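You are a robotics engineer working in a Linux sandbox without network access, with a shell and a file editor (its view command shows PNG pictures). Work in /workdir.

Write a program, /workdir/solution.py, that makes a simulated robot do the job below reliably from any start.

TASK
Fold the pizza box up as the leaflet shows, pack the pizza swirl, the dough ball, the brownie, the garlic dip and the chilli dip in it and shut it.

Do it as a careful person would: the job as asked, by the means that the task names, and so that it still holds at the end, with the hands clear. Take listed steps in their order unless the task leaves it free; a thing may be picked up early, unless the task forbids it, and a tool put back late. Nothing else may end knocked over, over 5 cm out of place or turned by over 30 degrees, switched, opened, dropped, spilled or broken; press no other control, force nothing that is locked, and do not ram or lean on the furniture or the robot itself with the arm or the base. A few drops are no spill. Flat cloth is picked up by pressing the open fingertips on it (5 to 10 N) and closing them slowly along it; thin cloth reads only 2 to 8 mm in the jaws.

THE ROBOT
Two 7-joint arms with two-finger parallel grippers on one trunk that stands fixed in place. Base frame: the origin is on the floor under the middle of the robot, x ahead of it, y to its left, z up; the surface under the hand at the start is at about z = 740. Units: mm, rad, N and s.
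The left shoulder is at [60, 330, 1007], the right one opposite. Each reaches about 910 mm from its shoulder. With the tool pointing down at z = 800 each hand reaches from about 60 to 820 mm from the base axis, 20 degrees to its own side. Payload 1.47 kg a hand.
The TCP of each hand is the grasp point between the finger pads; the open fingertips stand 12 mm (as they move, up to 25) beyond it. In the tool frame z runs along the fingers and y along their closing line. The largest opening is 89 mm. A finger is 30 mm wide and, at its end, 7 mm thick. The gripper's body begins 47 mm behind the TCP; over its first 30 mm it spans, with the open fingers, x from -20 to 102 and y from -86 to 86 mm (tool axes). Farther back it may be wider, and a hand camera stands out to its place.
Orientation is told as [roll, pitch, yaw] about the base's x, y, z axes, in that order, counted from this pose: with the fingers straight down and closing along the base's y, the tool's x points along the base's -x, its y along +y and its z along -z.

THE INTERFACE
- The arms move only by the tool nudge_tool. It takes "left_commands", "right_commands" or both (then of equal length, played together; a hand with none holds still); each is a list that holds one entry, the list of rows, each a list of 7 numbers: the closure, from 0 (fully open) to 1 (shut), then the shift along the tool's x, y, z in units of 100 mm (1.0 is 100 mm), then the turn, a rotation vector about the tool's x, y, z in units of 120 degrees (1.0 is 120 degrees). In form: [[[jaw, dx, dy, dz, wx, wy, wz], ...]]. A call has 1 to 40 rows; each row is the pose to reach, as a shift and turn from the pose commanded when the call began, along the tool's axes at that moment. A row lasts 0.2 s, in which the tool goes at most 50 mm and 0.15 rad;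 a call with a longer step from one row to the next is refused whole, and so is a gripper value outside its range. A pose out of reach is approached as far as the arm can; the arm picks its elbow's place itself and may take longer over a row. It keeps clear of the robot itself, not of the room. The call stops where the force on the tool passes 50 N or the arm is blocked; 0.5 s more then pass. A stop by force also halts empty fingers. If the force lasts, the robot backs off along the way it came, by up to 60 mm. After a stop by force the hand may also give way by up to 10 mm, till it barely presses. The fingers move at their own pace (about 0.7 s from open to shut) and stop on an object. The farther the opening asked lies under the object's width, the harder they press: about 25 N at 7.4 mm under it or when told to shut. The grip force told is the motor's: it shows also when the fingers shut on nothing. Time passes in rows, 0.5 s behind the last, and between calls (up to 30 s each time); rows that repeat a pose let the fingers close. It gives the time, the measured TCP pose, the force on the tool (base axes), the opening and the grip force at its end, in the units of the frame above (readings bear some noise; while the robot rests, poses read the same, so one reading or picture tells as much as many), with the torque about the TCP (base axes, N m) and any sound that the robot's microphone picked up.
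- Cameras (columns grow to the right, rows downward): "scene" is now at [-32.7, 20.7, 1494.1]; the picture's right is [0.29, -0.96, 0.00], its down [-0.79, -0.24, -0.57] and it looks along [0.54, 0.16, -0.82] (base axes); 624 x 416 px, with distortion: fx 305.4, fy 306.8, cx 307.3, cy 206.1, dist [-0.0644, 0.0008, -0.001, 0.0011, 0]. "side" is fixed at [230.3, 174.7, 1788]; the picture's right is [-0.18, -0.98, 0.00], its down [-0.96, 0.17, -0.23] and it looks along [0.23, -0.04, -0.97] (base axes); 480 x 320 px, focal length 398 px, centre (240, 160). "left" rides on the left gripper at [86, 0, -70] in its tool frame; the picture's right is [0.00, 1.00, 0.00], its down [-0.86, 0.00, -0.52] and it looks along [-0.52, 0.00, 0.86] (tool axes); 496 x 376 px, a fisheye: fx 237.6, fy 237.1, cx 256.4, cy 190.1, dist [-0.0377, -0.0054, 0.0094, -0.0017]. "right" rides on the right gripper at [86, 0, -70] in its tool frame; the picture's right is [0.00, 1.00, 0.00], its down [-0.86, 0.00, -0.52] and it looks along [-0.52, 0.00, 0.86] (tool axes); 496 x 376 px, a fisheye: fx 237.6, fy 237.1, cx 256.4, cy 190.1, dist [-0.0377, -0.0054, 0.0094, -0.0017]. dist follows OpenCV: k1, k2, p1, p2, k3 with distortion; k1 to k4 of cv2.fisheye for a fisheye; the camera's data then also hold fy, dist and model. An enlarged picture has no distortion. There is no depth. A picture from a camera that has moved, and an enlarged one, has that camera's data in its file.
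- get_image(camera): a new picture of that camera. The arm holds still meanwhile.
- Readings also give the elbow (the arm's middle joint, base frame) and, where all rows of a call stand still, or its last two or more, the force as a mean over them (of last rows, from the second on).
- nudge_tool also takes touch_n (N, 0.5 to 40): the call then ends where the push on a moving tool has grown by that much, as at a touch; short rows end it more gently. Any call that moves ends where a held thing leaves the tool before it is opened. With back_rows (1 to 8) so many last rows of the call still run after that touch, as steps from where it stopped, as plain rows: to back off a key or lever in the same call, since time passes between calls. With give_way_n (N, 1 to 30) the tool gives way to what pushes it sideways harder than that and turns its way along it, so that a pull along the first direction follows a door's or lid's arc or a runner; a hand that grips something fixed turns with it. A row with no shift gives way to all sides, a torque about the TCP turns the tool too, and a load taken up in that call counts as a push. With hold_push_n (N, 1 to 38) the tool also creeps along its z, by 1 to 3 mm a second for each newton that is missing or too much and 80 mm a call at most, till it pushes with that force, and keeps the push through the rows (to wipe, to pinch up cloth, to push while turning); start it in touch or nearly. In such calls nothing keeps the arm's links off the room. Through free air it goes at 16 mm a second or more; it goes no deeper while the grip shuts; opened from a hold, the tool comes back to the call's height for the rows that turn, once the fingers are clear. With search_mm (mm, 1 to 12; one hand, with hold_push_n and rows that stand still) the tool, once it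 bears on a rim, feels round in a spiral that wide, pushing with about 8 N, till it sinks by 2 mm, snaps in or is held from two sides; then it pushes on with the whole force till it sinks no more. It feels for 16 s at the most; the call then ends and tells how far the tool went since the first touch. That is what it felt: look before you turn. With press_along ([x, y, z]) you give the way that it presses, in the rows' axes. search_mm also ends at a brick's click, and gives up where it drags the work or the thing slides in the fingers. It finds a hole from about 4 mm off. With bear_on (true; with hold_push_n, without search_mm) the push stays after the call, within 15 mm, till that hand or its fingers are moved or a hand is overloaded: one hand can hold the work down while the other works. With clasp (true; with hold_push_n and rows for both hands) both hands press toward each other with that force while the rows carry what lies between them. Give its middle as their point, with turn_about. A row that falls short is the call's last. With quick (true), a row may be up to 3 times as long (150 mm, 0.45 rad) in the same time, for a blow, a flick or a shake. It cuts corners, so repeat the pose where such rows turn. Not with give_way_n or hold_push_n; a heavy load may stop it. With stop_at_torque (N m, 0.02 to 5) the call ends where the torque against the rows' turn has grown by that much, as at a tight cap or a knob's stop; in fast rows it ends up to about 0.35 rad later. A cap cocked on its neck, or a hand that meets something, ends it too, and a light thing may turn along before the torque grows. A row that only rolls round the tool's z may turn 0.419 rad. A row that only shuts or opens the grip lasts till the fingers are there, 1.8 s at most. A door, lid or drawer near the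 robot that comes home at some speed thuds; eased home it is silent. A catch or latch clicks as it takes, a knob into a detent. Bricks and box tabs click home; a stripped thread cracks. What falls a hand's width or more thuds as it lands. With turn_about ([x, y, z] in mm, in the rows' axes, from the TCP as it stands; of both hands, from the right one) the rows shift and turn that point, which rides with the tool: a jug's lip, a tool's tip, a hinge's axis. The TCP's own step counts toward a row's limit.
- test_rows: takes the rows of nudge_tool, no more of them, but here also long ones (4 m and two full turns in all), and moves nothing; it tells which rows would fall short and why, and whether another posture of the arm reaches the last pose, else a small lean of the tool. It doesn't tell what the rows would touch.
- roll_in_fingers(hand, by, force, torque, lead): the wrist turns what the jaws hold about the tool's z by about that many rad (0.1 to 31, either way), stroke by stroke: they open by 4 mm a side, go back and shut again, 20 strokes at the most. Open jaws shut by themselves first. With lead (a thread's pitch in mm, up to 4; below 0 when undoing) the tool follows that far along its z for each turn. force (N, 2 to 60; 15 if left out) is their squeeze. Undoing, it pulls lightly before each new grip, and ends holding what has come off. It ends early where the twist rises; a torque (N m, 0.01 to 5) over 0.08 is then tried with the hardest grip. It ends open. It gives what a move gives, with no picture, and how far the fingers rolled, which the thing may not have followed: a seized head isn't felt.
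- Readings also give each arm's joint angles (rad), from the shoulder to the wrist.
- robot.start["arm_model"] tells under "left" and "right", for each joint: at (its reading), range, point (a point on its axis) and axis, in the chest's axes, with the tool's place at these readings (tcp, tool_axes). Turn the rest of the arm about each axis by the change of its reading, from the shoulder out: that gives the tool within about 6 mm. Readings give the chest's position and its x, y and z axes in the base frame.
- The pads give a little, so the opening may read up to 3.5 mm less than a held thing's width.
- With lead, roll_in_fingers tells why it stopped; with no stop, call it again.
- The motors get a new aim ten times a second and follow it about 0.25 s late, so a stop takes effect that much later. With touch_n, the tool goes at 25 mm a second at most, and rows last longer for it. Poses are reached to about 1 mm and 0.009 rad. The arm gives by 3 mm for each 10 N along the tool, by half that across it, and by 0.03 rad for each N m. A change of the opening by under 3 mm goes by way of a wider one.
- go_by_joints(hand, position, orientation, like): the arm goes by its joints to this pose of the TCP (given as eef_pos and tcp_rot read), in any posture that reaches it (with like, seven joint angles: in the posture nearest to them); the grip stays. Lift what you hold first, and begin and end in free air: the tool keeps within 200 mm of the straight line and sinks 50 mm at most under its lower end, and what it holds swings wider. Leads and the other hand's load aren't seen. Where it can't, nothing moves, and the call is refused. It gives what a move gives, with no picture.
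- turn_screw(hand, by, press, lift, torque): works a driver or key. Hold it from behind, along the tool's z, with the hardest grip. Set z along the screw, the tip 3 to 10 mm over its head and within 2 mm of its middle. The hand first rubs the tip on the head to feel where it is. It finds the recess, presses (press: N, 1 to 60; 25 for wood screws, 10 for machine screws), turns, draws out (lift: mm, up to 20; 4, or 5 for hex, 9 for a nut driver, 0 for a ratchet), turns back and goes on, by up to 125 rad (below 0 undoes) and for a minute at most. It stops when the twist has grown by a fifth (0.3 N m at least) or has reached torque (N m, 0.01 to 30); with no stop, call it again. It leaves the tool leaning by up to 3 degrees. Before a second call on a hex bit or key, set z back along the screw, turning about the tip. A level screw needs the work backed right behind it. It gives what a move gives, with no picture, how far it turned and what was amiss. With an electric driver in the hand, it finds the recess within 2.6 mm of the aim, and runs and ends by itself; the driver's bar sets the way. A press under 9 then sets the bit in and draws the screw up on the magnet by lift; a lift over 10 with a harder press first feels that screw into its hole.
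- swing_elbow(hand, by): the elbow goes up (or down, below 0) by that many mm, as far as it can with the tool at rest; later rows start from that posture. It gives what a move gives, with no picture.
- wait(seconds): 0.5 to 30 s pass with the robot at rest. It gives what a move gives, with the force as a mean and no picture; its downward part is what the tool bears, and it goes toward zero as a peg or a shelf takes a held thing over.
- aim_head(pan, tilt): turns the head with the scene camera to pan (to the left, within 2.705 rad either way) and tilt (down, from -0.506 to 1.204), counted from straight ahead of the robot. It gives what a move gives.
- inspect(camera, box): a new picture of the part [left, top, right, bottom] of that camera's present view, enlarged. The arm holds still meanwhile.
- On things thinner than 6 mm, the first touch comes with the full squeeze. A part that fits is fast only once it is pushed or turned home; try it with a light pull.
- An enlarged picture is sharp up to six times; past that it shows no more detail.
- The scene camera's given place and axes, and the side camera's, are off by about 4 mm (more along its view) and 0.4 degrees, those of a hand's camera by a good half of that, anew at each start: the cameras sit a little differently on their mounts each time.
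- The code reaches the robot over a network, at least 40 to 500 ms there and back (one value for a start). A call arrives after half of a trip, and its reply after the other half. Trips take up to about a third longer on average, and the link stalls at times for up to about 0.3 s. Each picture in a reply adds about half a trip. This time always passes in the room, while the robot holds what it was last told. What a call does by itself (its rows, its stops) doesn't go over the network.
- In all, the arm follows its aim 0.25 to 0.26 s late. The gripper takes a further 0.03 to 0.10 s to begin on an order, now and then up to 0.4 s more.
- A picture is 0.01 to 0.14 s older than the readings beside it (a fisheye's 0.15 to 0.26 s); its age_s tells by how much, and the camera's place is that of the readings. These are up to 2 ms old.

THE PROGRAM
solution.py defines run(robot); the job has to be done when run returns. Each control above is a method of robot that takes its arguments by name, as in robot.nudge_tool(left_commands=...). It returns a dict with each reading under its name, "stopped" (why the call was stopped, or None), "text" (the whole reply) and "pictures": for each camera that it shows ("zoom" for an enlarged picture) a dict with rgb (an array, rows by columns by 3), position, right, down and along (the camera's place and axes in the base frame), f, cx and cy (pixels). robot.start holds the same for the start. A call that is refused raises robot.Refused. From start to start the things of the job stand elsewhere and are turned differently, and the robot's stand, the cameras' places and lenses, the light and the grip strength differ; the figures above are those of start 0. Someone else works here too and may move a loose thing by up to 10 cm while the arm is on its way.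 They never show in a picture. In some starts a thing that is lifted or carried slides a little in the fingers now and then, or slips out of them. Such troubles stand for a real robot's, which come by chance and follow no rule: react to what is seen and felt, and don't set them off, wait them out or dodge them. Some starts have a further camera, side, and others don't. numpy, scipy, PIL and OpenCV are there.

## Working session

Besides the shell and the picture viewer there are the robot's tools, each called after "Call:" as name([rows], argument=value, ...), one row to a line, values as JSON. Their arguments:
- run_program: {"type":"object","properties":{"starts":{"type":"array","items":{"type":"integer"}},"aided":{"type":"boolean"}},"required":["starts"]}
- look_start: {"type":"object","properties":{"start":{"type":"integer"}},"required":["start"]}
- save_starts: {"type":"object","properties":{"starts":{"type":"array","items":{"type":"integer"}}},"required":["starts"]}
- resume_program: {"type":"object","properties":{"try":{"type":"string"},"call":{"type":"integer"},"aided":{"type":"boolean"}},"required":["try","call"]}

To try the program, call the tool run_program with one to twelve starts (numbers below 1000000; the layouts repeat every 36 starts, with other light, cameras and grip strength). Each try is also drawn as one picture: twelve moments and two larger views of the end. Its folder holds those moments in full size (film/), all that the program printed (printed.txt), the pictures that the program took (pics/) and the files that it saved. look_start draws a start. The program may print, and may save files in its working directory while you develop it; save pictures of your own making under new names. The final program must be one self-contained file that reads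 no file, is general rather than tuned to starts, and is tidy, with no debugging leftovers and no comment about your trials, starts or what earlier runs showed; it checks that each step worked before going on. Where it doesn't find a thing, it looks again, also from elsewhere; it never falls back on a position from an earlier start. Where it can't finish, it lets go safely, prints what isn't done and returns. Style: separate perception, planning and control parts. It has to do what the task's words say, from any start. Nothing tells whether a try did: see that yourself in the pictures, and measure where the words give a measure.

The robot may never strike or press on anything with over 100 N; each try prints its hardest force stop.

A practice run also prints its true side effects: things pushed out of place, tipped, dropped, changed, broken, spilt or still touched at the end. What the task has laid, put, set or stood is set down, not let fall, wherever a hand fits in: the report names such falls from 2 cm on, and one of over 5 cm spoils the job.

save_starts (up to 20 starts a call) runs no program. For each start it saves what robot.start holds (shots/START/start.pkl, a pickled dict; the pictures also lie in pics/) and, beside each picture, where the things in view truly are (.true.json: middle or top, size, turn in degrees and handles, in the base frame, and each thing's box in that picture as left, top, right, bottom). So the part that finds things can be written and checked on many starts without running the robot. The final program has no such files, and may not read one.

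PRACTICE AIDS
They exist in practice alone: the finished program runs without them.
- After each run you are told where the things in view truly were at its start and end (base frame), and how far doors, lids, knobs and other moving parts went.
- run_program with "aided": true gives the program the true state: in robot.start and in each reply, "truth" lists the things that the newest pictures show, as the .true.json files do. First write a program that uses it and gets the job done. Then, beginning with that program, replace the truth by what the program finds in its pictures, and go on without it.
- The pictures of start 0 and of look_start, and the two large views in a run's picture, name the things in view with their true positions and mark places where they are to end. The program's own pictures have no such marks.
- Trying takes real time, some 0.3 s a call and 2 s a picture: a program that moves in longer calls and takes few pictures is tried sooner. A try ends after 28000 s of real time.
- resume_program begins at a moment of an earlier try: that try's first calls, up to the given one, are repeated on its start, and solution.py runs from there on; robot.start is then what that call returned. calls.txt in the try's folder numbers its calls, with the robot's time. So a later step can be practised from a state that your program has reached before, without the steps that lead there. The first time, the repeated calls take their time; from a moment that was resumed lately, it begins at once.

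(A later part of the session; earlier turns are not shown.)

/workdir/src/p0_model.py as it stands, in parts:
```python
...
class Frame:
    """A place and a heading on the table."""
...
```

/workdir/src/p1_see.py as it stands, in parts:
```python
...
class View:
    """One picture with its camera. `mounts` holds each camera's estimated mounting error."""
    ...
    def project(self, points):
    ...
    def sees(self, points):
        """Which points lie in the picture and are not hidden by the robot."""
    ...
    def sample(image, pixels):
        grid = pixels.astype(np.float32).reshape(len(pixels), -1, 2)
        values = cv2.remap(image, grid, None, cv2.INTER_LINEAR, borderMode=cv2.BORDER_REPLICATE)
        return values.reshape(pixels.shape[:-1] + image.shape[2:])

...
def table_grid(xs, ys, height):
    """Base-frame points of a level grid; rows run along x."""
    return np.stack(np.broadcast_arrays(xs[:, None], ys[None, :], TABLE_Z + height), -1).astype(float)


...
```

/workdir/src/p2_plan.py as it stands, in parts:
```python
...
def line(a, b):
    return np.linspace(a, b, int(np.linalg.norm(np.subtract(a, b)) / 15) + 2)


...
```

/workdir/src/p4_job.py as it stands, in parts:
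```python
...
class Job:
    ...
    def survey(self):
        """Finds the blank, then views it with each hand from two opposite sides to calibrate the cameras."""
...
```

View /workdir/v.png

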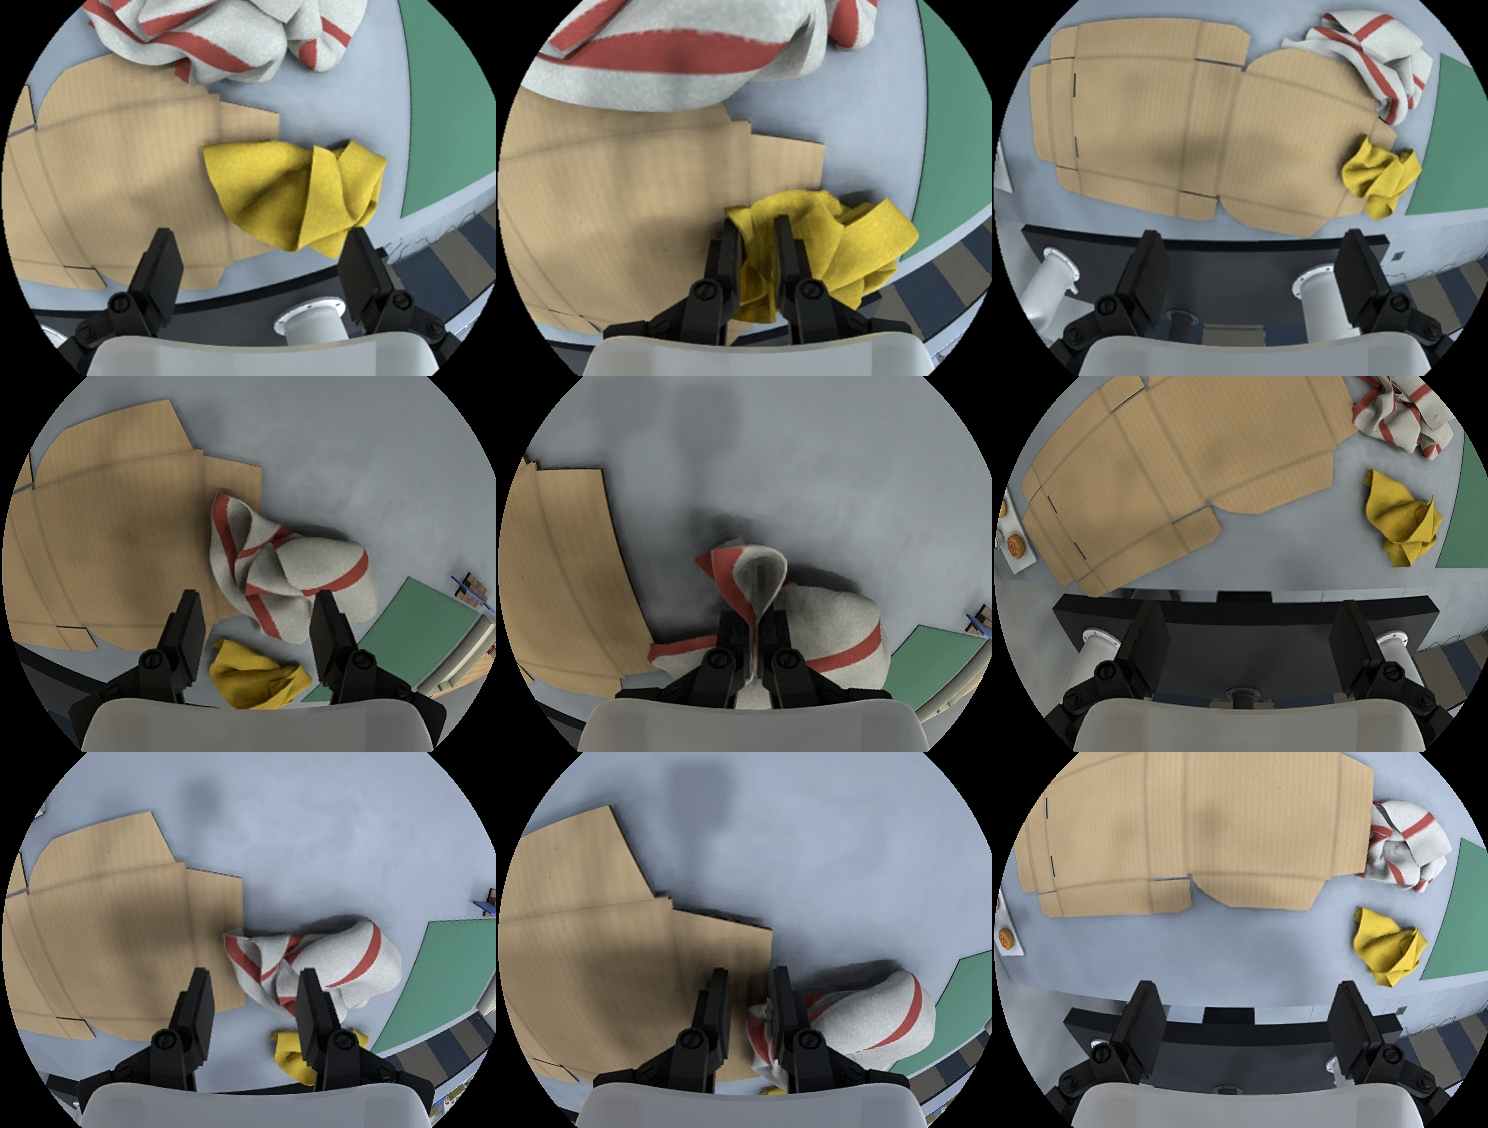

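```bash
cd /workdir; cat > dev/sv.py <<'E'
import sys,pickle,numpy as np,cv2,glob
src=''.join(open('/workdir/src/'+f).read() for f in('p0_model.py','p1_see.py','p2_plan.py'));exec(src)
def load(run):
    out=[]
    for S in pickle.load(open(f'/workdir/runs/{run}/survey.pkl','rb')):
        vs=[]
        for d in S['views']:
            v=View.__new__(View); v.__dict__=d
            v.rgb=cv2.GaussianBlur(v.data["rgb"].astype(np.float32),(0,0),0.7); v.warmth=(v.rgb[...,0]-v.rgb[...,2])/(v.rgb.sum(-1)+15); vs.append(v)
        out.append((vs,Frame(*S['frame']),S['tints'],S['room']))
    return out
E
cat > dev/w1.py <<'E'
from sv import *
rows=[]
for run,k in (('068_start34',0),('068_start32',0),('068_start19',1)):
    vs,f,t,room=load(run)[k]; T=[]
    for v in vs:
        if v.camera=='right' or 'dist' not in v.data: continue
        g=table_grid(room['edge']+np.arange(620,-20,-4.0),np.arange(900,380,-3.0),0)
        im=(np.clip(v.sample(v.rgb,v.project(g))*1.5,0,255)*(0.35+0.65*v.sees(g))[...,None]).astype(np.uint8)[...,::-1].copy()
        for y in range(400,900,100): cv2.line(im,(int((900-y)/3),0),(int((900-y)/3),5),(0,0,255))
        T.append(im)
    rows.append(np.hstack(T))
cv2.imwrite('/workdir/v.png',np.vstack(rows))
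E
cd dev; python w1.py
```

```text
(no output)
```

View /workdir/v.png

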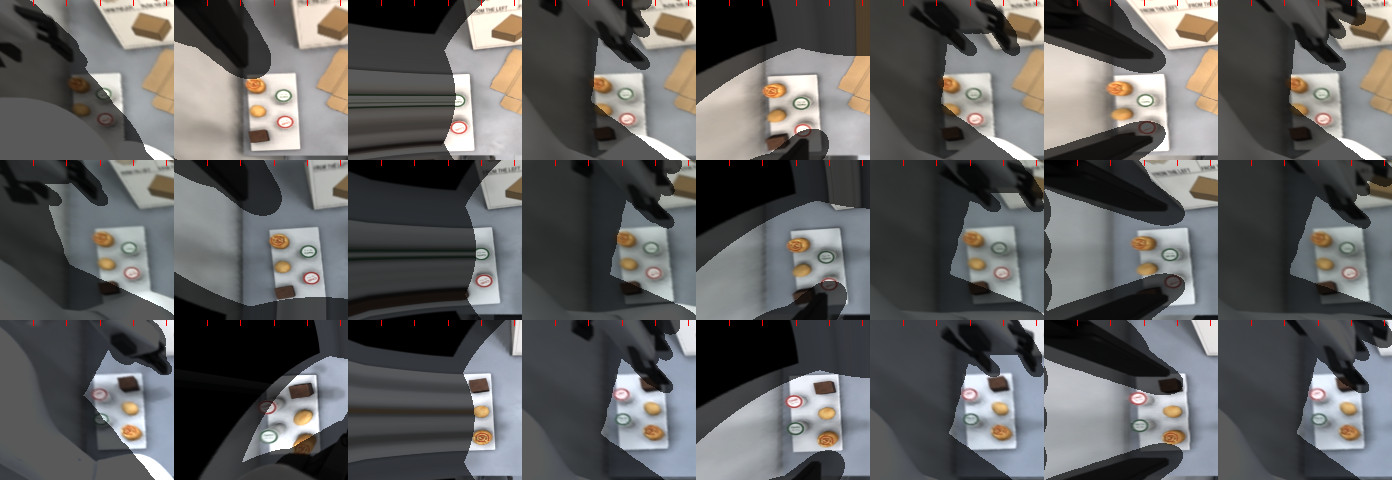

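```bash
cd /workdir; wc -l src/*; cat src/p0_model.py src/p1_see.py
```

```text
  235 src/p0_model.py
  423 src/p1_see.py
  401 src/p2_plan.py
  305 src/p3_ctl.py
  459 src/p4_job.py
 1823 total
"""Fold a flat pizza box, pack five things in it and shut it, with two arms.

The file has five parts: models (card, arms), perception, planning, control and the job.

Box frame: origin on the table under the middle of the box's floor, Y toward the front wall,
X toward the far side wall, Z up. Lengths are in mm, angles in degrees, forces in N.
"""
import re
from collections import namedtuple
from contextlib import suppress
from functools import partial

import cv2
import numpy as np
from scipy.optimize import least_squares
from scipy.spatial.transform import Rotation

# =============================================================================================
# Models
# =============================================================================================

HANDS = ("left", "right")
OTHER = {"left": "right", "right": "left"}
TABLE_Z = 740.0
CARD = 3.0
X, Y, Z = np.eye(3)


class Trouble(Exception):
    """A step did not work."""


class OutOfReach(Trouble):
    """A hand fell short of its pose."""


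def vec(*values):
    return np.array(values, float)


def sin(angle):
    return np.sin(np.radians(angle))


def cos(angle):
    return np.cos(np.radians(angle))


def unit(v):
    return v / np.maximum(np.linalg.norm(v, axis=-1, keepdims=True), 1e-9)


def turn(axis, angle):
    return Rotation.from_rotvec(np.asarray(axis) * np.radians(angle)).as_matrix()


def wrap(angle, middle=0.0):
    return (angle - middle + 180) % 360 - 180 + middle


class Frame:
    """A place and a heading on the table."""

    def __init__(self, x=0.0, y=0.0, yaw=0.0):
        self.x, self.y, self.yaw = x, y, yaw
        self.origin = vec(x, y, TABLE_Z)
        self.axes = turn(Z, yaw)

    def to_base(self, points):
        return np.asarray(points, float) @ self.axes.T + self.origin

    def from_base(self, points):
        return (np.asarray(points, float) - self.origin) @ self.axes

    def gap(self, other):
        """How far the two frames' boxes lie apart, the turn counted at the lid."""
        return np.hypot(self.x - other.x, self.y - other.y) + 4 * abs(wrap(self.yaw - other.yaw))


class Panel:
    """One flat piece of the blank, with the crease that joins it to its parent."""

    def __init__(self, parent, hinge, out, outline):
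        self.parent, self.hinge, self.out = parent, vec(*hinge, CARD / 2), out
        self.outline = np.array(outline, float)
        self.length = np.max((self.outline - self.hinge[:2]) @ out[:2])
        sense = np.sign(cv2.contourArea(self.outline.astype(np.float32), True))
        rim, normal = [], []
        for a, b in zip(self.outline, np.roll(self.outline, -1, 0)):
            count = max(1, round(np.linalg.norm(b - a) / 4))
            along = unit(b - a)
            rim += [a + (b - a) * (i + 0.5) / count for i in range(count)]
            normal += [sense * vec(along[1], -along[0])] * count
        self.rim = np.c_[rim, np.zeros(len(rim))]
        self.normal = np.c_[normal, np.zeros(len(rim))]
        low, high = self.outline.min(0), self.outline.max(0)
        grid = np.mgrid[low[0] + 2:high[0]:7, low[1] + 2:high[1]:7].reshape(2, -1).T
        inner = [p for p in grid if cv2.pointPolygonTest(self.outline.astype(np.float32), tuple(p), True) > 1.5]
        self.face = np.c_[np.r_[inner, (self.rim - 1.5 * self.normal)[:, :2]], np.full(len(inner) + len(rim), CARD / 2)]


def die_cut():
    """The blank's panels, parents first."""
    def strip(half, y0, y1):
        return [(-half, y0), (half, y0), (half, y1), (-half, y1)]

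    tabbed = [(87.2, 206.7), (67, 206.7), (65, 209.8), (36, 209.8), (34, 206.7)]
    panels = {
        "floor": Panel(None, (0, 0), Y, strip(91.5, -96.5, 96.5)),
        "front wall": Panel("floor", (0, 96.5), Y, strip(92.5, 96.5, 149.5)),
        "wall top": Panel("front wall", (0, 149.5), Y, strip(88.7, 149.5, 156.3)),
        "inner wall": Panel("wall top", (0, 156.3), Y, [(-87.2, 156.3), (87.2, 156.3)] + tabbed + [(-x, y) for x, y in tabbed[::-1]]),
        "back wall": Panel("floor", (0, -96.5), -Y, strip(91.4, -149.7, -96.5)),
        "lid": Panel("back wall", (0, -149.7), -Y, strip(88.2, -333, -149.7)),
        "flap": Panel("lid", (0, -333), -Y, [(-82, -333), (82, -333), (70.5, -377.5), (-70.5, -377.5)]),
    }
    side = [(91.5, -93.5), (144.4, -93.5), (144.4, 93.5), (91.5, 93.5)]
    ear = [(94.8, 93.3), (142.4, 93.3), (142.4, 133), (132.6, 153), (94.8, 153)]
    wing = [(87, -156), (97, -158.4), (105, -164.5), (114, -174), (123, -188.5), (131.8, -205), (131.8, -309),
            (87, -326)]
    for name, s in (("far", 1), ("near", -1)):
        panels[f"{name} side"] = Panel("floor", (91.5 * s, 0), s * X, np.multiply(side, (s, 1)))
        panels[f"{name} wing"] = Panel("lid", (87 * s, -260), s * X, np.multiply(wing, (s, 1)))
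        for end, e in (("front", 1), ("back", -1)):
            panels[f"{name} {end} ear"] = Panel(f"{name} side", (118 * s, 93.3 * e), e * Y, np.multiply(ear, (s, e)))
    return panels


PANELS = die_cut()


def folded(angles):
    """For each panel, the rotation and shift that carry it from the flat blank to its place."""
    places = {}
    for name, panel in PANELS.items():
        rot, shift = places.get(panel.parent, (np.eye(3), np.zeros(3)))
        own = turn(np.cross(panel.out, Z), angles.get(name, 0.0))
        places[name] = rot @ own, rot @ (panel.hinge - own @ panel.hinge) + shift
    return places


def placed(places, name, points):
    rot, shift = places[name]
    return points @ rot.T + shift


def carried_by(name):
    """A panel and all that hang on it."""
    return [name] + [n for child, p in PANELS.items() if p.parent == name for n in carried_by(child)]


Food = namedtuple("Food", "length width height")
FOODS = {
    "pizza swirl": Food(53, 53, 23),
    "dough ball": Food(46, 46, 29),
    "brownie": Food(48, 42, 21),
    "garlic dip": Food(47, 47, 24),
    "chilli dip": Food(47, 47, 24),
}
BOARD = 10.0

TOOL_DOWN = np.diag([-1.0, 1.0, -1.0])
FULL_OPENING = 89.0
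WRIST = vec(0, 0, -271)
HAND_PARTS = [(WRIST, 55), (vec(86, 0, -90), 30), (vec(-70, 0, -120), 24), (vec(0, 48, -85), 38), (vec(0, -48, -85), 38),
              (vec(0, 55, -45), 20), (vec(0, -55, -45), 20)]
NEAREST, FIRM_REACH, REACH = 230.0, 665.0, 715.0
MOST_YIELD = 32.0


def finger_reach(opening):
    """How far the fingertips stand beyond the TCP: the fingers swing on parallel links."""
    return np.sqrt(55 ** 2 - (opening / 2 - 9.035) ** 2) - 30.04


class ArmModel:
    """Kinematics and springiness of one arm."""

    JOINT_GIVE = vec(0.8, 1.2, 1.3, 0.8, 1.5, 2.0, 1.0) * 1e-6

    def __init__(self, start, hand):
        model, chest = start["arm_model"][hand], vec(*start["chest position"])
        self.zero, self.axes = vec(*model["at"]), unit(np.array(model["axis"], float))
        self.points = np.array(model["point"]) + chest
        self.tcp = vec(*model["tcp"]) + chest
        self.shoulder = self.points[0]

    def chain(self, joints):
        """The joints' axes and points, and the TCP, at these joint angles."""
        rot, shift, axes, points = np.eye(3), np.zeros(3), [], []
        for axis, point, change in zip(self.axes, self.points, np.array(joints) - self.zero):
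            axes.append(rot @ axis)
            points.append(rot @ point + shift)
            step = Rotation.from_rotvec(axes[-1] * change).as_matrix()
            rot, shift = step @ rot, step @ (shift - points[-1]) + points[-1]
        return np.array(axes), np.array(points), rot @ self.tcp + shift

    def with_elbow_shifted(self, joints, shift):
        """Joint angles that leave the tool where it is and move the elbow by `shift` along y."""
        joints = np.array(joints)
        for _ in range(10):
            axes, points, tcp = self.chain(joints)
            idle = np.linalg.svd(np.r_[np.cross(axes, tcp - points).T / 300, axes.T])[2][-1]
            sideways = idle[:3] @ np.cross(axes[:3], points[3] - points[:3])[:, 1]
            joints += idle * np.clip(shift / 10 / sideways, -0.08, 0.08)
        return joints

    def give(self, joints):
        """How far the tool yields to a force, in mm per N, as a matrix in base axes."""
        axes, points, tcp = self.chain(joints)
        jacobian = np.cross(axes, tcp + 22 * unit(tcp - points[6]) - points).T
        return jacobian @ np.diag(self.JOINT_GIVE) @ jacobian.T + 0.2 * np.eye(3)


def tool_pose(reading, hand):
    rot = Rotation.from_euler("xyz", reading[f"{hand}_tcp_rot"]).as_matrix() @ TOOL_DOWN
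    return vec(*reading[f"{hand}_eef_pos"]), rot


def robot_capsules(arms, reading):
    """Both arms and grippers as (end, end, radius, owner), for telling what they hide."""
    capsules = []
    for hand, arm in arms.items():
        _, p, _ = arm.chain(reading[f"{hand}_joint angles"])
        tcp, rot = tool_pose(reading, hand)
        half = reading[f"{hand}_width"] / 2
        capsules += [(p[0] - 270 * Z, p[0], 75, None), (p[0], p[3], 85, None), (p[3], p[4], 95, None),
                     (p[4], p[6], 65, hand)]
        parts = [((0, -35, -72), (0, 35, -72), 38, None), ((0, -25, -120), (0, 25, -120), 42, hand),
                 ((86, 0, -70), (30, 0, -110), 24, hand), ((-70, 0, -100), (-30, 0, -120), 24, hand)]
        for s in (-1, 1):
            parts += [((0, s * (half + 4), 16), (0, s * (half + 8), -20), 19, None),
                      ((0, s * (half + 14), -20), (0, s * (half / 2 + 36), -50), 22, None)]
        capsules += [(tcp + rot @ a, tcp + rot @ b, r, owner) for a, b, r, owner in parts]
    return capsules


# =============================================================================================
# Perception
# =============================================================================================

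class View:
    """One picture with its camera. `mounts` holds each camera's estimated mounting error."""

    def __init__(self, camera, picture, reading, arms, mounts):
        self.camera, self.data, self.mounts = camera, picture, mounts
        self.rgb = cv2.GaussianBlur(picture["rgb"].astype(np.float32), (0, 0), 0.7)
        self.warmth = (self.rgb[..., 0] - self.rgb[..., 2]) / (self.rgb.sum(-1) + 15)
        self.axes = np.array([picture[k] for k in ("right", "down", "along")], float)
        self.position = vec(*picture["position"])
        self.capsules = [c[:3] for c in robot_capsules(arms, reading) if c[3] != camera]

    def rays(self, points):
        error = self.mounts[self.camera]
        return ((points - self.position) @ self.axes.T - error[:3]) @ turn(error[3:], 1)

    def project(self, points):
        x, y, z = np.moveaxis(self.rays(points), -1, 0)
        data = self.data
        if data.get("model") == "fisheye":
            r = np.maximum(np.hypot(x, y), 1e-9)
            t = np.minimum(np.arctan2(r, z), 1.5)
            scale = t * (1 + sum(k * t ** (2 * i + 2) for i, k in enumerate(data["dist"]))) / r
            u, v = x * scale, y * scale
        else:
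            u, v = np.clip(x / np.maximum(z, 1), -1.8, 1.8), np.clip(y / np.maximum(z, 1), -1.8, 1.8)
            if "dist" in data:
                k1, k2, p1, p2, k3 = data["dist"]
                r2 = u * u + v * v
                radial = 1 + k1 * r2 + k2 * r2 ** 2 + k3 * r2 ** 3
                u, v = (u * radial + 2 * p1 * u * v + p2 * (r2 + 2 * u * u),
                        v * radial + p1 * (r2 + 2 * v * v) + 2 * p2 * u * v)
        return np.stack([data["f"] * u + data["cx"], data.get("fy", data["f"]) * v + data["cy"]], -1)

    def pixels_per_mm(self, points):
        return self.data["f"] / np.linalg.norm(points - self.position, axis=-1)

    def sees(self, points):
        """Which points lie in the picture and are not hidden by the robot."""
        size = np.array(self.rgb.shape[1::-1])
        pixels = self.project(points)
        ok = np.all((pixels > 3) & (pixels < size - 4), -1)
        if self.data.get("model") == "fisheye":
            ok &= unit(self.rays(points))[..., 2] > cos(58)
        sight = points - self.position
        length = np.linalg.norm(sight, axis=-1)
        sight = sight / length[..., None]
        for a, b, radius in self.capsules:
            for centre in np.linspace(a, b, int(2 * np.linalg.norm(b - a) / radius) + 2) - self.position:
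                depth = np.clip(sight @ centre, 0, length)
                ok &= centre @ centre - 2 * depth * (sight @ centre) + depth ** 2 > radius ** 2
        return ok

    @staticmethod
    def sample(image, pixels):
        grid = pixels.astype(np.float32).reshape(len(pixels), -1, 2)
        values = cv2.remap(image, grid, None, cv2.INTER_LINEAR, borderMode=cv2.BORDER_REPLICATE)
        return values.reshape(pixels.shape[:-1] + image.shape[2:])

    def cardness(self, frame):
        """A picture that is 1 on brown card and 0 on grey things, scaled by the levels near the box."""
        points = frame.to_base(np.mgrid[-200:200:8, -380:260:8, 2:3].reshape(3, -1).T)
        warmth = self.sample(self.warmth, self.project(points))[self.sees(points)]
        if len(warmth) < 50:
            return np.zeros_like(self.warmth)
        grey = np.percentile(self.warmth[self.rgb.sum(-1) > 100], 10)
        brown = grey + 0.18
        for _ in range(3):
            warm = warmth > (grey + brown) / 2
            grey = np.median(warmth[~warm]) if (~warm).sum() > 20 else grey
            brown = np.median(warmth[warm]) if warm.sum() > 20 else brown
        return (self.warmth - grey) / max(brown - grey, 0.12)

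    def colours(self, points):
        """log(R/B), log(R/G) and the log of the brightness at these points."""
        r, g, b = np.moveaxis(np.log(self.sample(self.rgb, self.project(points)) + 4), -1, 0)
        return np.stack([r - b, r - g, (r + g + b) / 3], -1)

    def silhouette(self, frame, angles, names):
        mask, places = np.zeros(self.warmth.shape, np.uint8), folded(angles)
        for name in names:
            for height in (0, CARD):
                pixels = self.project(frame.to_base(placed(places, name, PANELS[name].rim + height * Z)))
                cv2.fillPoly(mask, [np.round(pixels * 8).astype(np.int32)], 255, shift=3)
        return mask


def table_grid(xs, ys, height):
    """Base-frame points of a level grid; rows run along x."""
    return np.stack(np.broadcast_arrays(xs[:, None], ys[None, :], TABLE_Z + height), -1).astype(float)


def search_box(views, angles, guess, yaws, radius):
    """Coarse pose of the box: its shadow on the table plane is matched to where the card shows."""
    step, half = 4.0, 420
    xs = guess.x + np.arange(-half - radius, half + radius + 1, step)
    ys = guess.y + np.arange(-half - radius, half + radius + 1, step)
    grid, places = table_grid(xs, ys, CARD), folded(angles)
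    evidence = [((2 * np.clip(v.sample(v.cardness(guess), v.project(grid)), 0, 1) - 1) * v.sees(grid)).astype(np.float32)
                for v in views]
    best = (-np.inf, guess)
< truncated lines 349-390 >
..., 1, 25)
    level = along(cardness, offsets) - 0.5
    falls = (level[:, :-1] > 0) & (level[:, 1:] <= 0)
    falls &= (along(cardness, offsets - span[:, None]) > 0.65)[:, :-1]
    falls &= (along(cardness, offsets + span[:, None]) < 0.35)[:, 1:]
    i, k = np.arange(len(points)), np.argmin(np.where(falls, np.abs(offsets[:, :-1]), np.inf), 1)
    share = level[i, k] / np.maximum(level[i, k] - level[i, k + 1], 1e-6)
    found = pixels + normals * (offsets[i, k] + share * (offsets[i, k + 1] - offsets[i, k]))[:, None]
    ok = keep & falls.any(1)
    return Edges(view, points[ok], normals[ok], found[ok], 1 / np.hypot(0.4, 0.5 * scale[ok]), keep.sum())


def fit_box(views, angles, firm, guess, calibrate=False):
    """The pose that lays the model's outline on the pictures' edges, or None where they don't bear it out.

    With `calibrate`, the mounting errors of the cameras are fitted along with it.
    """
    mounts = views[0].mounts
    cameras = sorted({v.camera for v in views}) if calibrate else []
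    spread = np.concatenate([[30, 30, 10]] + [vec(3, 3, 3, 0.3, 0.3, 0.3) * (0.6 if c in HANDS else 1) for c in cameras])
    prior = np.r_[guess.x, guess.y, guess.yaw, np.zeros(6 * len(cameras))]
    values = np.concatenate([prior[:3]] + [mounts[c] for c in cameras])

    def misfit(trial, matches):
        for i, camera in enumerate(cameras):
            mounts[camera] = trial[3 + 6 * i:9 + 6 * i]
        frame = Frame(*trial[:3])
        errors = np.concatenate([np.sum((m.view.project(frame.to_base(m.points)) - m.pixels) * m.normals, 1) * m.weights
                                 for m in matches])
        return np.r_[errors / (1 + errors ** 2 / 2) ** 0.25 / 3, (trial - prior) / spread]

    for gate in (14, 8, 4, 2.5):
        matches = [match_edges(v, Frame(*values[:3]), angles, firm, gate) for v in views]
        result = least_squares(misfit, values, args=(matches,), x_scale=spread, max_nfev=12)
        values = result.x
    misfit(values, matches)
    doubt = np.sqrt(np.diag(np.linalg.inv(result.jac[:, :3].T @ result.jac[:, :3])))
    share = sum(len(m.points) for m in matches) / max(1, sum(m.expected for m in matches))
    return Frame(*values[:3]) if share > 0.45 and max(doubt[0], doubt[1], 3 * doubt[2]) < 1.0 else None


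def possible_angles(views, frame, angles, name, candidates):
    """The candidate angles at which a panel would not cover anything that shows as bare table."""
    pictures = [v.cardness(frame) for v in views]
    bare = []
    for angle in candidates:
        places = folded({**angles, name: angle})
        parts = [name] if "side" in name else [n for n in carried_by(name) if "wing" not in n or n == name]
        points = frame.to_base(np.concatenate([placed(places, n, PANELS[n].face) for n in parts]))
        misses = np.any([(v.sample(c, v.project(points)) < 0.3) & v.sees(points) for v, c in zip(views, pictures)], 0)
        bare.append(misses.mean())
    return candidates[np.array(bare) < min(bare) + 0.02]


def blur(image, sigma):
    return cv2.GaussianBlur(image, (0, 0), sigma)


def ramp(values, zero, one):
    return np.clip((values - zero) / (one - zero), 0, 1)


def flat_depth(frame, points):
    """How deep points of the table lie inside the flat blank's outline; negative outside."""
    cell, corner = 2.0, vec(-200, -430)
    mask = np.zeros((200, 350), np.uint8)
    for panel in PANELS.values():
        cv2.fillPoly(mask, [np.round((panel.outline - corner)[:, ::-1] / cell).astype(np.int32)], 1)
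    mask = cv2.morphologyEx(mask, cv2.MORPH_CLOSE, np.ones((5, 5)))
    depth = cv2.distanceTransform(mask, cv2.DIST_L2, 3) - cv2.distanceTransform(1 - mask, cv2.DIST_L2, 3)
    return cell * View.sample(depth, (frame.from_base(points)[..., :2] - corner)[..., ::-1] / cell)


def table_tints(views, frame):
    """For each camera, the colour of the bare table around the flat blank."""
    points = frame.to_base(np.mgrid[-190:190:5, -400:240:5, 0:1].reshape(3, -1).T)
    points = points[np.abs(flat_depth(frame, points) + 20) < 14]
    return {camera: np.median(np.concatenate([v.colours(points)[v.sees(points)] for v in views if v.camera == camera]), 0)
            for camera in {v.camera for v in views}}


class Room:
    """The table's near edge, the wall at its left end and what stands on it, seen while the blank lies flat."""

    CELL = 4.0

    def __init__(self, views, frame, tints):
        self.xs, self.ys = np.arange(80, 1000, self.CELL), np.arange(-600, 800, self.CELL)
        grid = table_grid(self.xs, self.ys, 0)
        depth = flat_depth(frame, grid)
        seen = [cv2.erode(v.sees(grid).astype(np.uint8), np.ones((3, 3))) > 0 for v in views]
        colours = [blur(v.colours(grid) - tints[v.camera], 0.8) for v in views]
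        self.edge, self.slope = self.find_edge(seen, colours, depth, frame)
        self.wall = self.find_wall(views)
        plain, odd = np.zeros(depth.shape), np.zeros(depth.shape)
        for visible, colour in zip(seen, colours):
            table = np.hypot(colour[..., 0], colour[..., 1]) < 0.045
            card = np.hypot(colour[..., 0] - 0.52, colour[..., 1] - 0.2) < 0.12
            between = (np.abs(colour[..., 1] - 0.385 * colour[..., 0]) < 0.03) & (colour[..., 0] < 0.6)
            usual = np.where(np.abs(depth) < 9, between, np.where(depth > 0, card, table))
            plain += visible & usual
            odd += visible & ~usual
        blocked = ((odd > 1.5 * plain) & (self.inland(grid) > 12)).astype(np.uint8)
        blocked = cv2.morphologyEx(blocked, cv2.MORPH_OPEN, np.ones((4, 4)))
        self.blocked = cv2.morphologyEx(blocked, cv2.MORPH_CLOSE, np.ones((7, 7)))
        self.on_blank = frame.from_base(grid[(self.blocked > 0) & (depth > 3)])
        self.distance = self.CELL * (cv2.distanceTransform(1 - self.blocked, cv2.DIST_L2, 5)
                                     - cv2.distanceTransform(self.blocked, cv2.DIST_L2, 5))

    def find_edge(self, seen, colours, depth, frame):
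        """The farthest long line short of the blank's middle at which the picture turns from dark to light."""
        usable = [visible & (depth < -8) for visible in seen]
        rise = sum(ok * np.clip(np.gradient(c[..., 2], axis=0), 0, 0.08) for ok, c in zip(usable, colours))
        rise = (rise / np.maximum(sum(usable), 1)).astype(np.float32)
        slopes, starts = np.linspace(-0.2, 0.2, 41), np.arange(100, frame.x - 20, 2.0)
        rows = (starts[:, None, None] + slopes[:, None] * self.ys - self.xs[0]) / self.CELL
        score = View.sample(rise, np.stack(np.broadcast_arrays(np.arange(len(self.ys)), rows), -1)).sum(-1)
        slope = np.argmax(score.max(0))
        line = score[:, slope]
        peaks = (line > 0.5 * line.max()) & (line >= np.roll(line, 1)) & (line >= np.roll(line, -1))
        return starts[peaks][-1], slopes[slope]

    def find_wall(self, views):
        """The y of the dark joint between the table and the wall; far off if there is none."""
        ys = np.arange(400, 900, 2.0)
        grid = table_grid(self.edge + np.arange(30, 500, 8.0), ys, 0)
        dips = []
        for view in views:
            hidden = ~view.sees(grid)
            light = np.ma.median(np.ma.array(view.colours(grid)[..., 2], mask=hidden | (hidden.mean(0) > 0.7)), axis=0)
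            dips.append((np.minimum(light[:-36], light[36:]) - light[18:-18]).filled(0))
        dip = np.maximum(dips, 0).sum(0)
        return ys[18 + np.argmax(dip)] + 6 if dip.max() > 0.1 else ys[-1]

    def inland(self, points):
        """How far points lie beyond the table's near edge."""
        return points[..., 0] - self.edge - self.slope * points[..., 1]

    def clearance(self, points):
        """How far points lie from the nearest thing on the table."""
        i = np.clip(np.round((points[..., 0] - self.xs[0]) / self.CELL).astype(int), 0, len(self.xs) - 1)
        j = np.clip(np.round((points[..., 1] - self.ys[0]) / self.CELL).astype(int), 0, len(self.ys) - 1)
        return self.distance[i, j]


Sighting = namedtuple("Sighting", "point yaw score")


def food_likeness(name, colour, cell):
    """How much each pixel looks like the top of this food, or like the rim of this dip."""
    if name in ("pizza swirl", "dough ball"):
        colour = blur(colour, 2 / cell)
    warm, red, light = np.moveaxis(colour, -1, 0)
    redder_than_card = red - 0.385 * warm
    if name == "pizza swirl":
        return ramp(warm, 0.62, 0.85) * ramp(red, 0.28, 0.36)
    if name == "dough ball":
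        return ramp(warm, 0.54, 0.66) * ramp(redder_than_card, 0.025, -0.005) * ramp(red, 0.17, 0.21)
    if name == "brownie":
        dark, on_card = ramp(light - blur(light, 40 / cell), -0.15, -0.4), ramp(blur(warm, 40 / cell), 0.3, 0.4)
        return ramp(redder_than_card, 0.03, 0.07) * np.maximum(dark, on_card * ramp(redder_than_card, 0.4, 0.3))
    return ramp(-red, 0.02, 0.14) if name == "garlic dip" else ramp(redder_than_card, 0.06, 0.2)


def food_pattern(name, yaw, cell):
    """A filter that adds up what belongs to the food and takes off what lies beside it."""
    food = FOODS[name]
    x, y = cell * np.mgrid[-int(44 / cell):int(44 / cell) + 1, -int(44 / cell):int(44 / cell) + 1]
    beyond = np.hypot(x, y) - food.length / 2
    if name == "brownie":
        beyond = np.maximum(abs(x * cos(yaw) + y * sin(yaw)) - food.length / 2,
                            abs(y * cos(yaw) - x * sin(yaw)) - food.width / 2)
    own = ramp(beyond, 0, -2) * (ramp(beyond, -7, -5) if "dip" in name else 1)
    beside = ramp(beyond, -1, 1) * (beyond < 8) + ((beyond < -9) if "dip" in name else 0)
    return (own / own.sum() - beside / beside.sum()).astype(np.float32)


def find_food(views, tints, name, around, radius, ground=BOARD):
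    """The best sighting of a food within `radius` of a base-frame point, or None."""
    cell, food = 1.0 if radius < 100 else 2.0, FOODS[name]
    xs, ys = (c + np.arange(-radius - 45, radius + 46, cell) for c in around[:2])
    grid = table_grid(xs, ys, ground + food.height * (1 if "dip" in name else 0.55))
    likeness, weight = 0, 1e-6
    for view in views:
        sharpness = view.sees(grid) * view.pixels_per_mm(grid) ** 2
        likeness = likeness + sharpness * food_likeness(name, view.colours(grid) - tints[view.camera], cell)
        weight = weight + sharpness
    likeness = (likeness / weight).astype(np.float32)
    best = None
    for yaw in (range(0, 180, 3 if radius < 100 else 15) if name == "brownie" else [0]):
        score = cv2.filter2D(likeness, -1, food_pattern(name, yaw, cell), borderType=cv2.BORDER_CONSTANT)
        score[np.hypot(grid[..., 0] - around[0], grid[..., 1] - around[1]) > radius] = 0
        i, j = np.unravel_index(np.argmax(score), score.shape)
        if score[i, j] > (best.score if best else 0.42):
            best = Sighting(grid[i, j], yaw, score[i, j])
    return best


class Eyes:
    """Takes the pictures and keeps track of the box: its pose and the angles of its creases."""

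    def __init__(self, robot, arms):
        self.robot, self.arms, self.reading = robot, arms, robot.start
        self.mounts = {camera: np.zeros(6) for camera in ("scene",) + HANDS}
        self.frame, self.angles, self.firm, self.lid_down = Frame(450, 100, 0), {}, list(PANELS), False
        self.tints, self.room, self.scene = {}, None, None

    def view(self, camera):
        picture = self.robot.get_image(camera=camera)["pictures"][camera]
        view = View(camera, picture, self.reading, self.arms, self.mounts)
        if camera == "scene":
            self.scene = view
        return view

    def close_up(self, points):
        """An enlarged scene picture that holds these base-frame points."""
        size = np.array(self.scene.rgb.shape[1::-1])
        pixels = self.scene.project(points)
        half = size / 2 * np.clip(np.max(np.ptp(pixels, axis=0) / size) * 1.15, 0.17, 1)
        middle = np.clip((pixels.min(0) + pixels.max(0)) / 2, half, size - half)
        reply = self.robot.inspect(camera="scene", box=[int(v) for v in np.r_[middle - half, middle + half]])
        return View("scene", reply["pictures"]["zoom"], self.reading, self.arms, self.mounts)

    def model(self):
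        """The creases' angles and the panels that can be measured by. Pressing the lid flat may tip the tray up."""
        if self.lid_down and "back wall" in self.angles:
            return {**self.angles, "back wall": 0, "lid": 0}, [n for n in carried_by("lid") if n == "lid" or n not in self.angles]
        return self.angles, self.firm

    def box_views(self, hands=HANDS):
        angles, firm = self.model()
        outline = np.concatenate([placed(folded(angles), name, PANELS[name].rim) for name in firm])
        return [self.close_up(self.frame.to_base(outline))] + [self.view(hand) for hand in hands]

    def find_blank(self):
        """Searches the table for the flat blank; tells whether it was found."""
        views = [self.view(camera) for camera in self.mounts]
        guess = search_box(views, {}, self.frame, np.arange(-88, 89, 4), 360)
        frame = fit_box(views, {}, self.firm, guess, calibrate=True)
        self.frame = frame or self.frame
        return views if frame else None

    def calibrate(self, views):
        """Fits the cameras' mounts to pictures of the flat blank, and maps the table around it."""
        frame = fit_box(views, {}, self.firm, self.frame, calibrate=True)
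        if frame:
            self.frame, self.tints = frame, table_tints(views, frame)
            self.room = Room(views, frame, self.tints)
        return frame is not None

    def locate(self, cameras=HANDS, held=False):
        """Measures the box's pose anew and gives the pictures.

        A box that is held down keeps its pose if too little of it shows. A free one is searched for; None if in vain.
        """
        views = self.box_views(cameras)
        frame = fit_box(views, *self.model(), self.frame)
        if held and (frame is None or frame.gap(self.frame) > 25):
            return views
        if frame is None:
            wide = [self.view("scene")] + views[1:]
            guess = search_box(wide, self.angles, self.frame, self.frame.yaw + np.arange(-42, 43, 3), 140)
            frame = fit_box(wide, self.angles, self.firm, guess)
        self.frame = frame or self.frame
        return views if frame else None

    def angle_range(self, views, name, lowest=0, highest=130):
        """The least and the greatest angle at which the pictures allow a panel to stand."""
        allowed = possible_angles(views, self.frame, self.model()[0], name, np.arange(lowest, highest + 1, 2))
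        return allowed.min(), allowed.max()

    def mark(self, angles, firm=False):
        """Notes new angles of creases, and whether those panels stand exactly enough to measure the box by."""
        self.angles.update(angles)
        moved = [n for name in angles for n in carried_by(name)]
        self.firm = [n for n in self.firm if n not in moved] + (list(angles) if firm else [])
```

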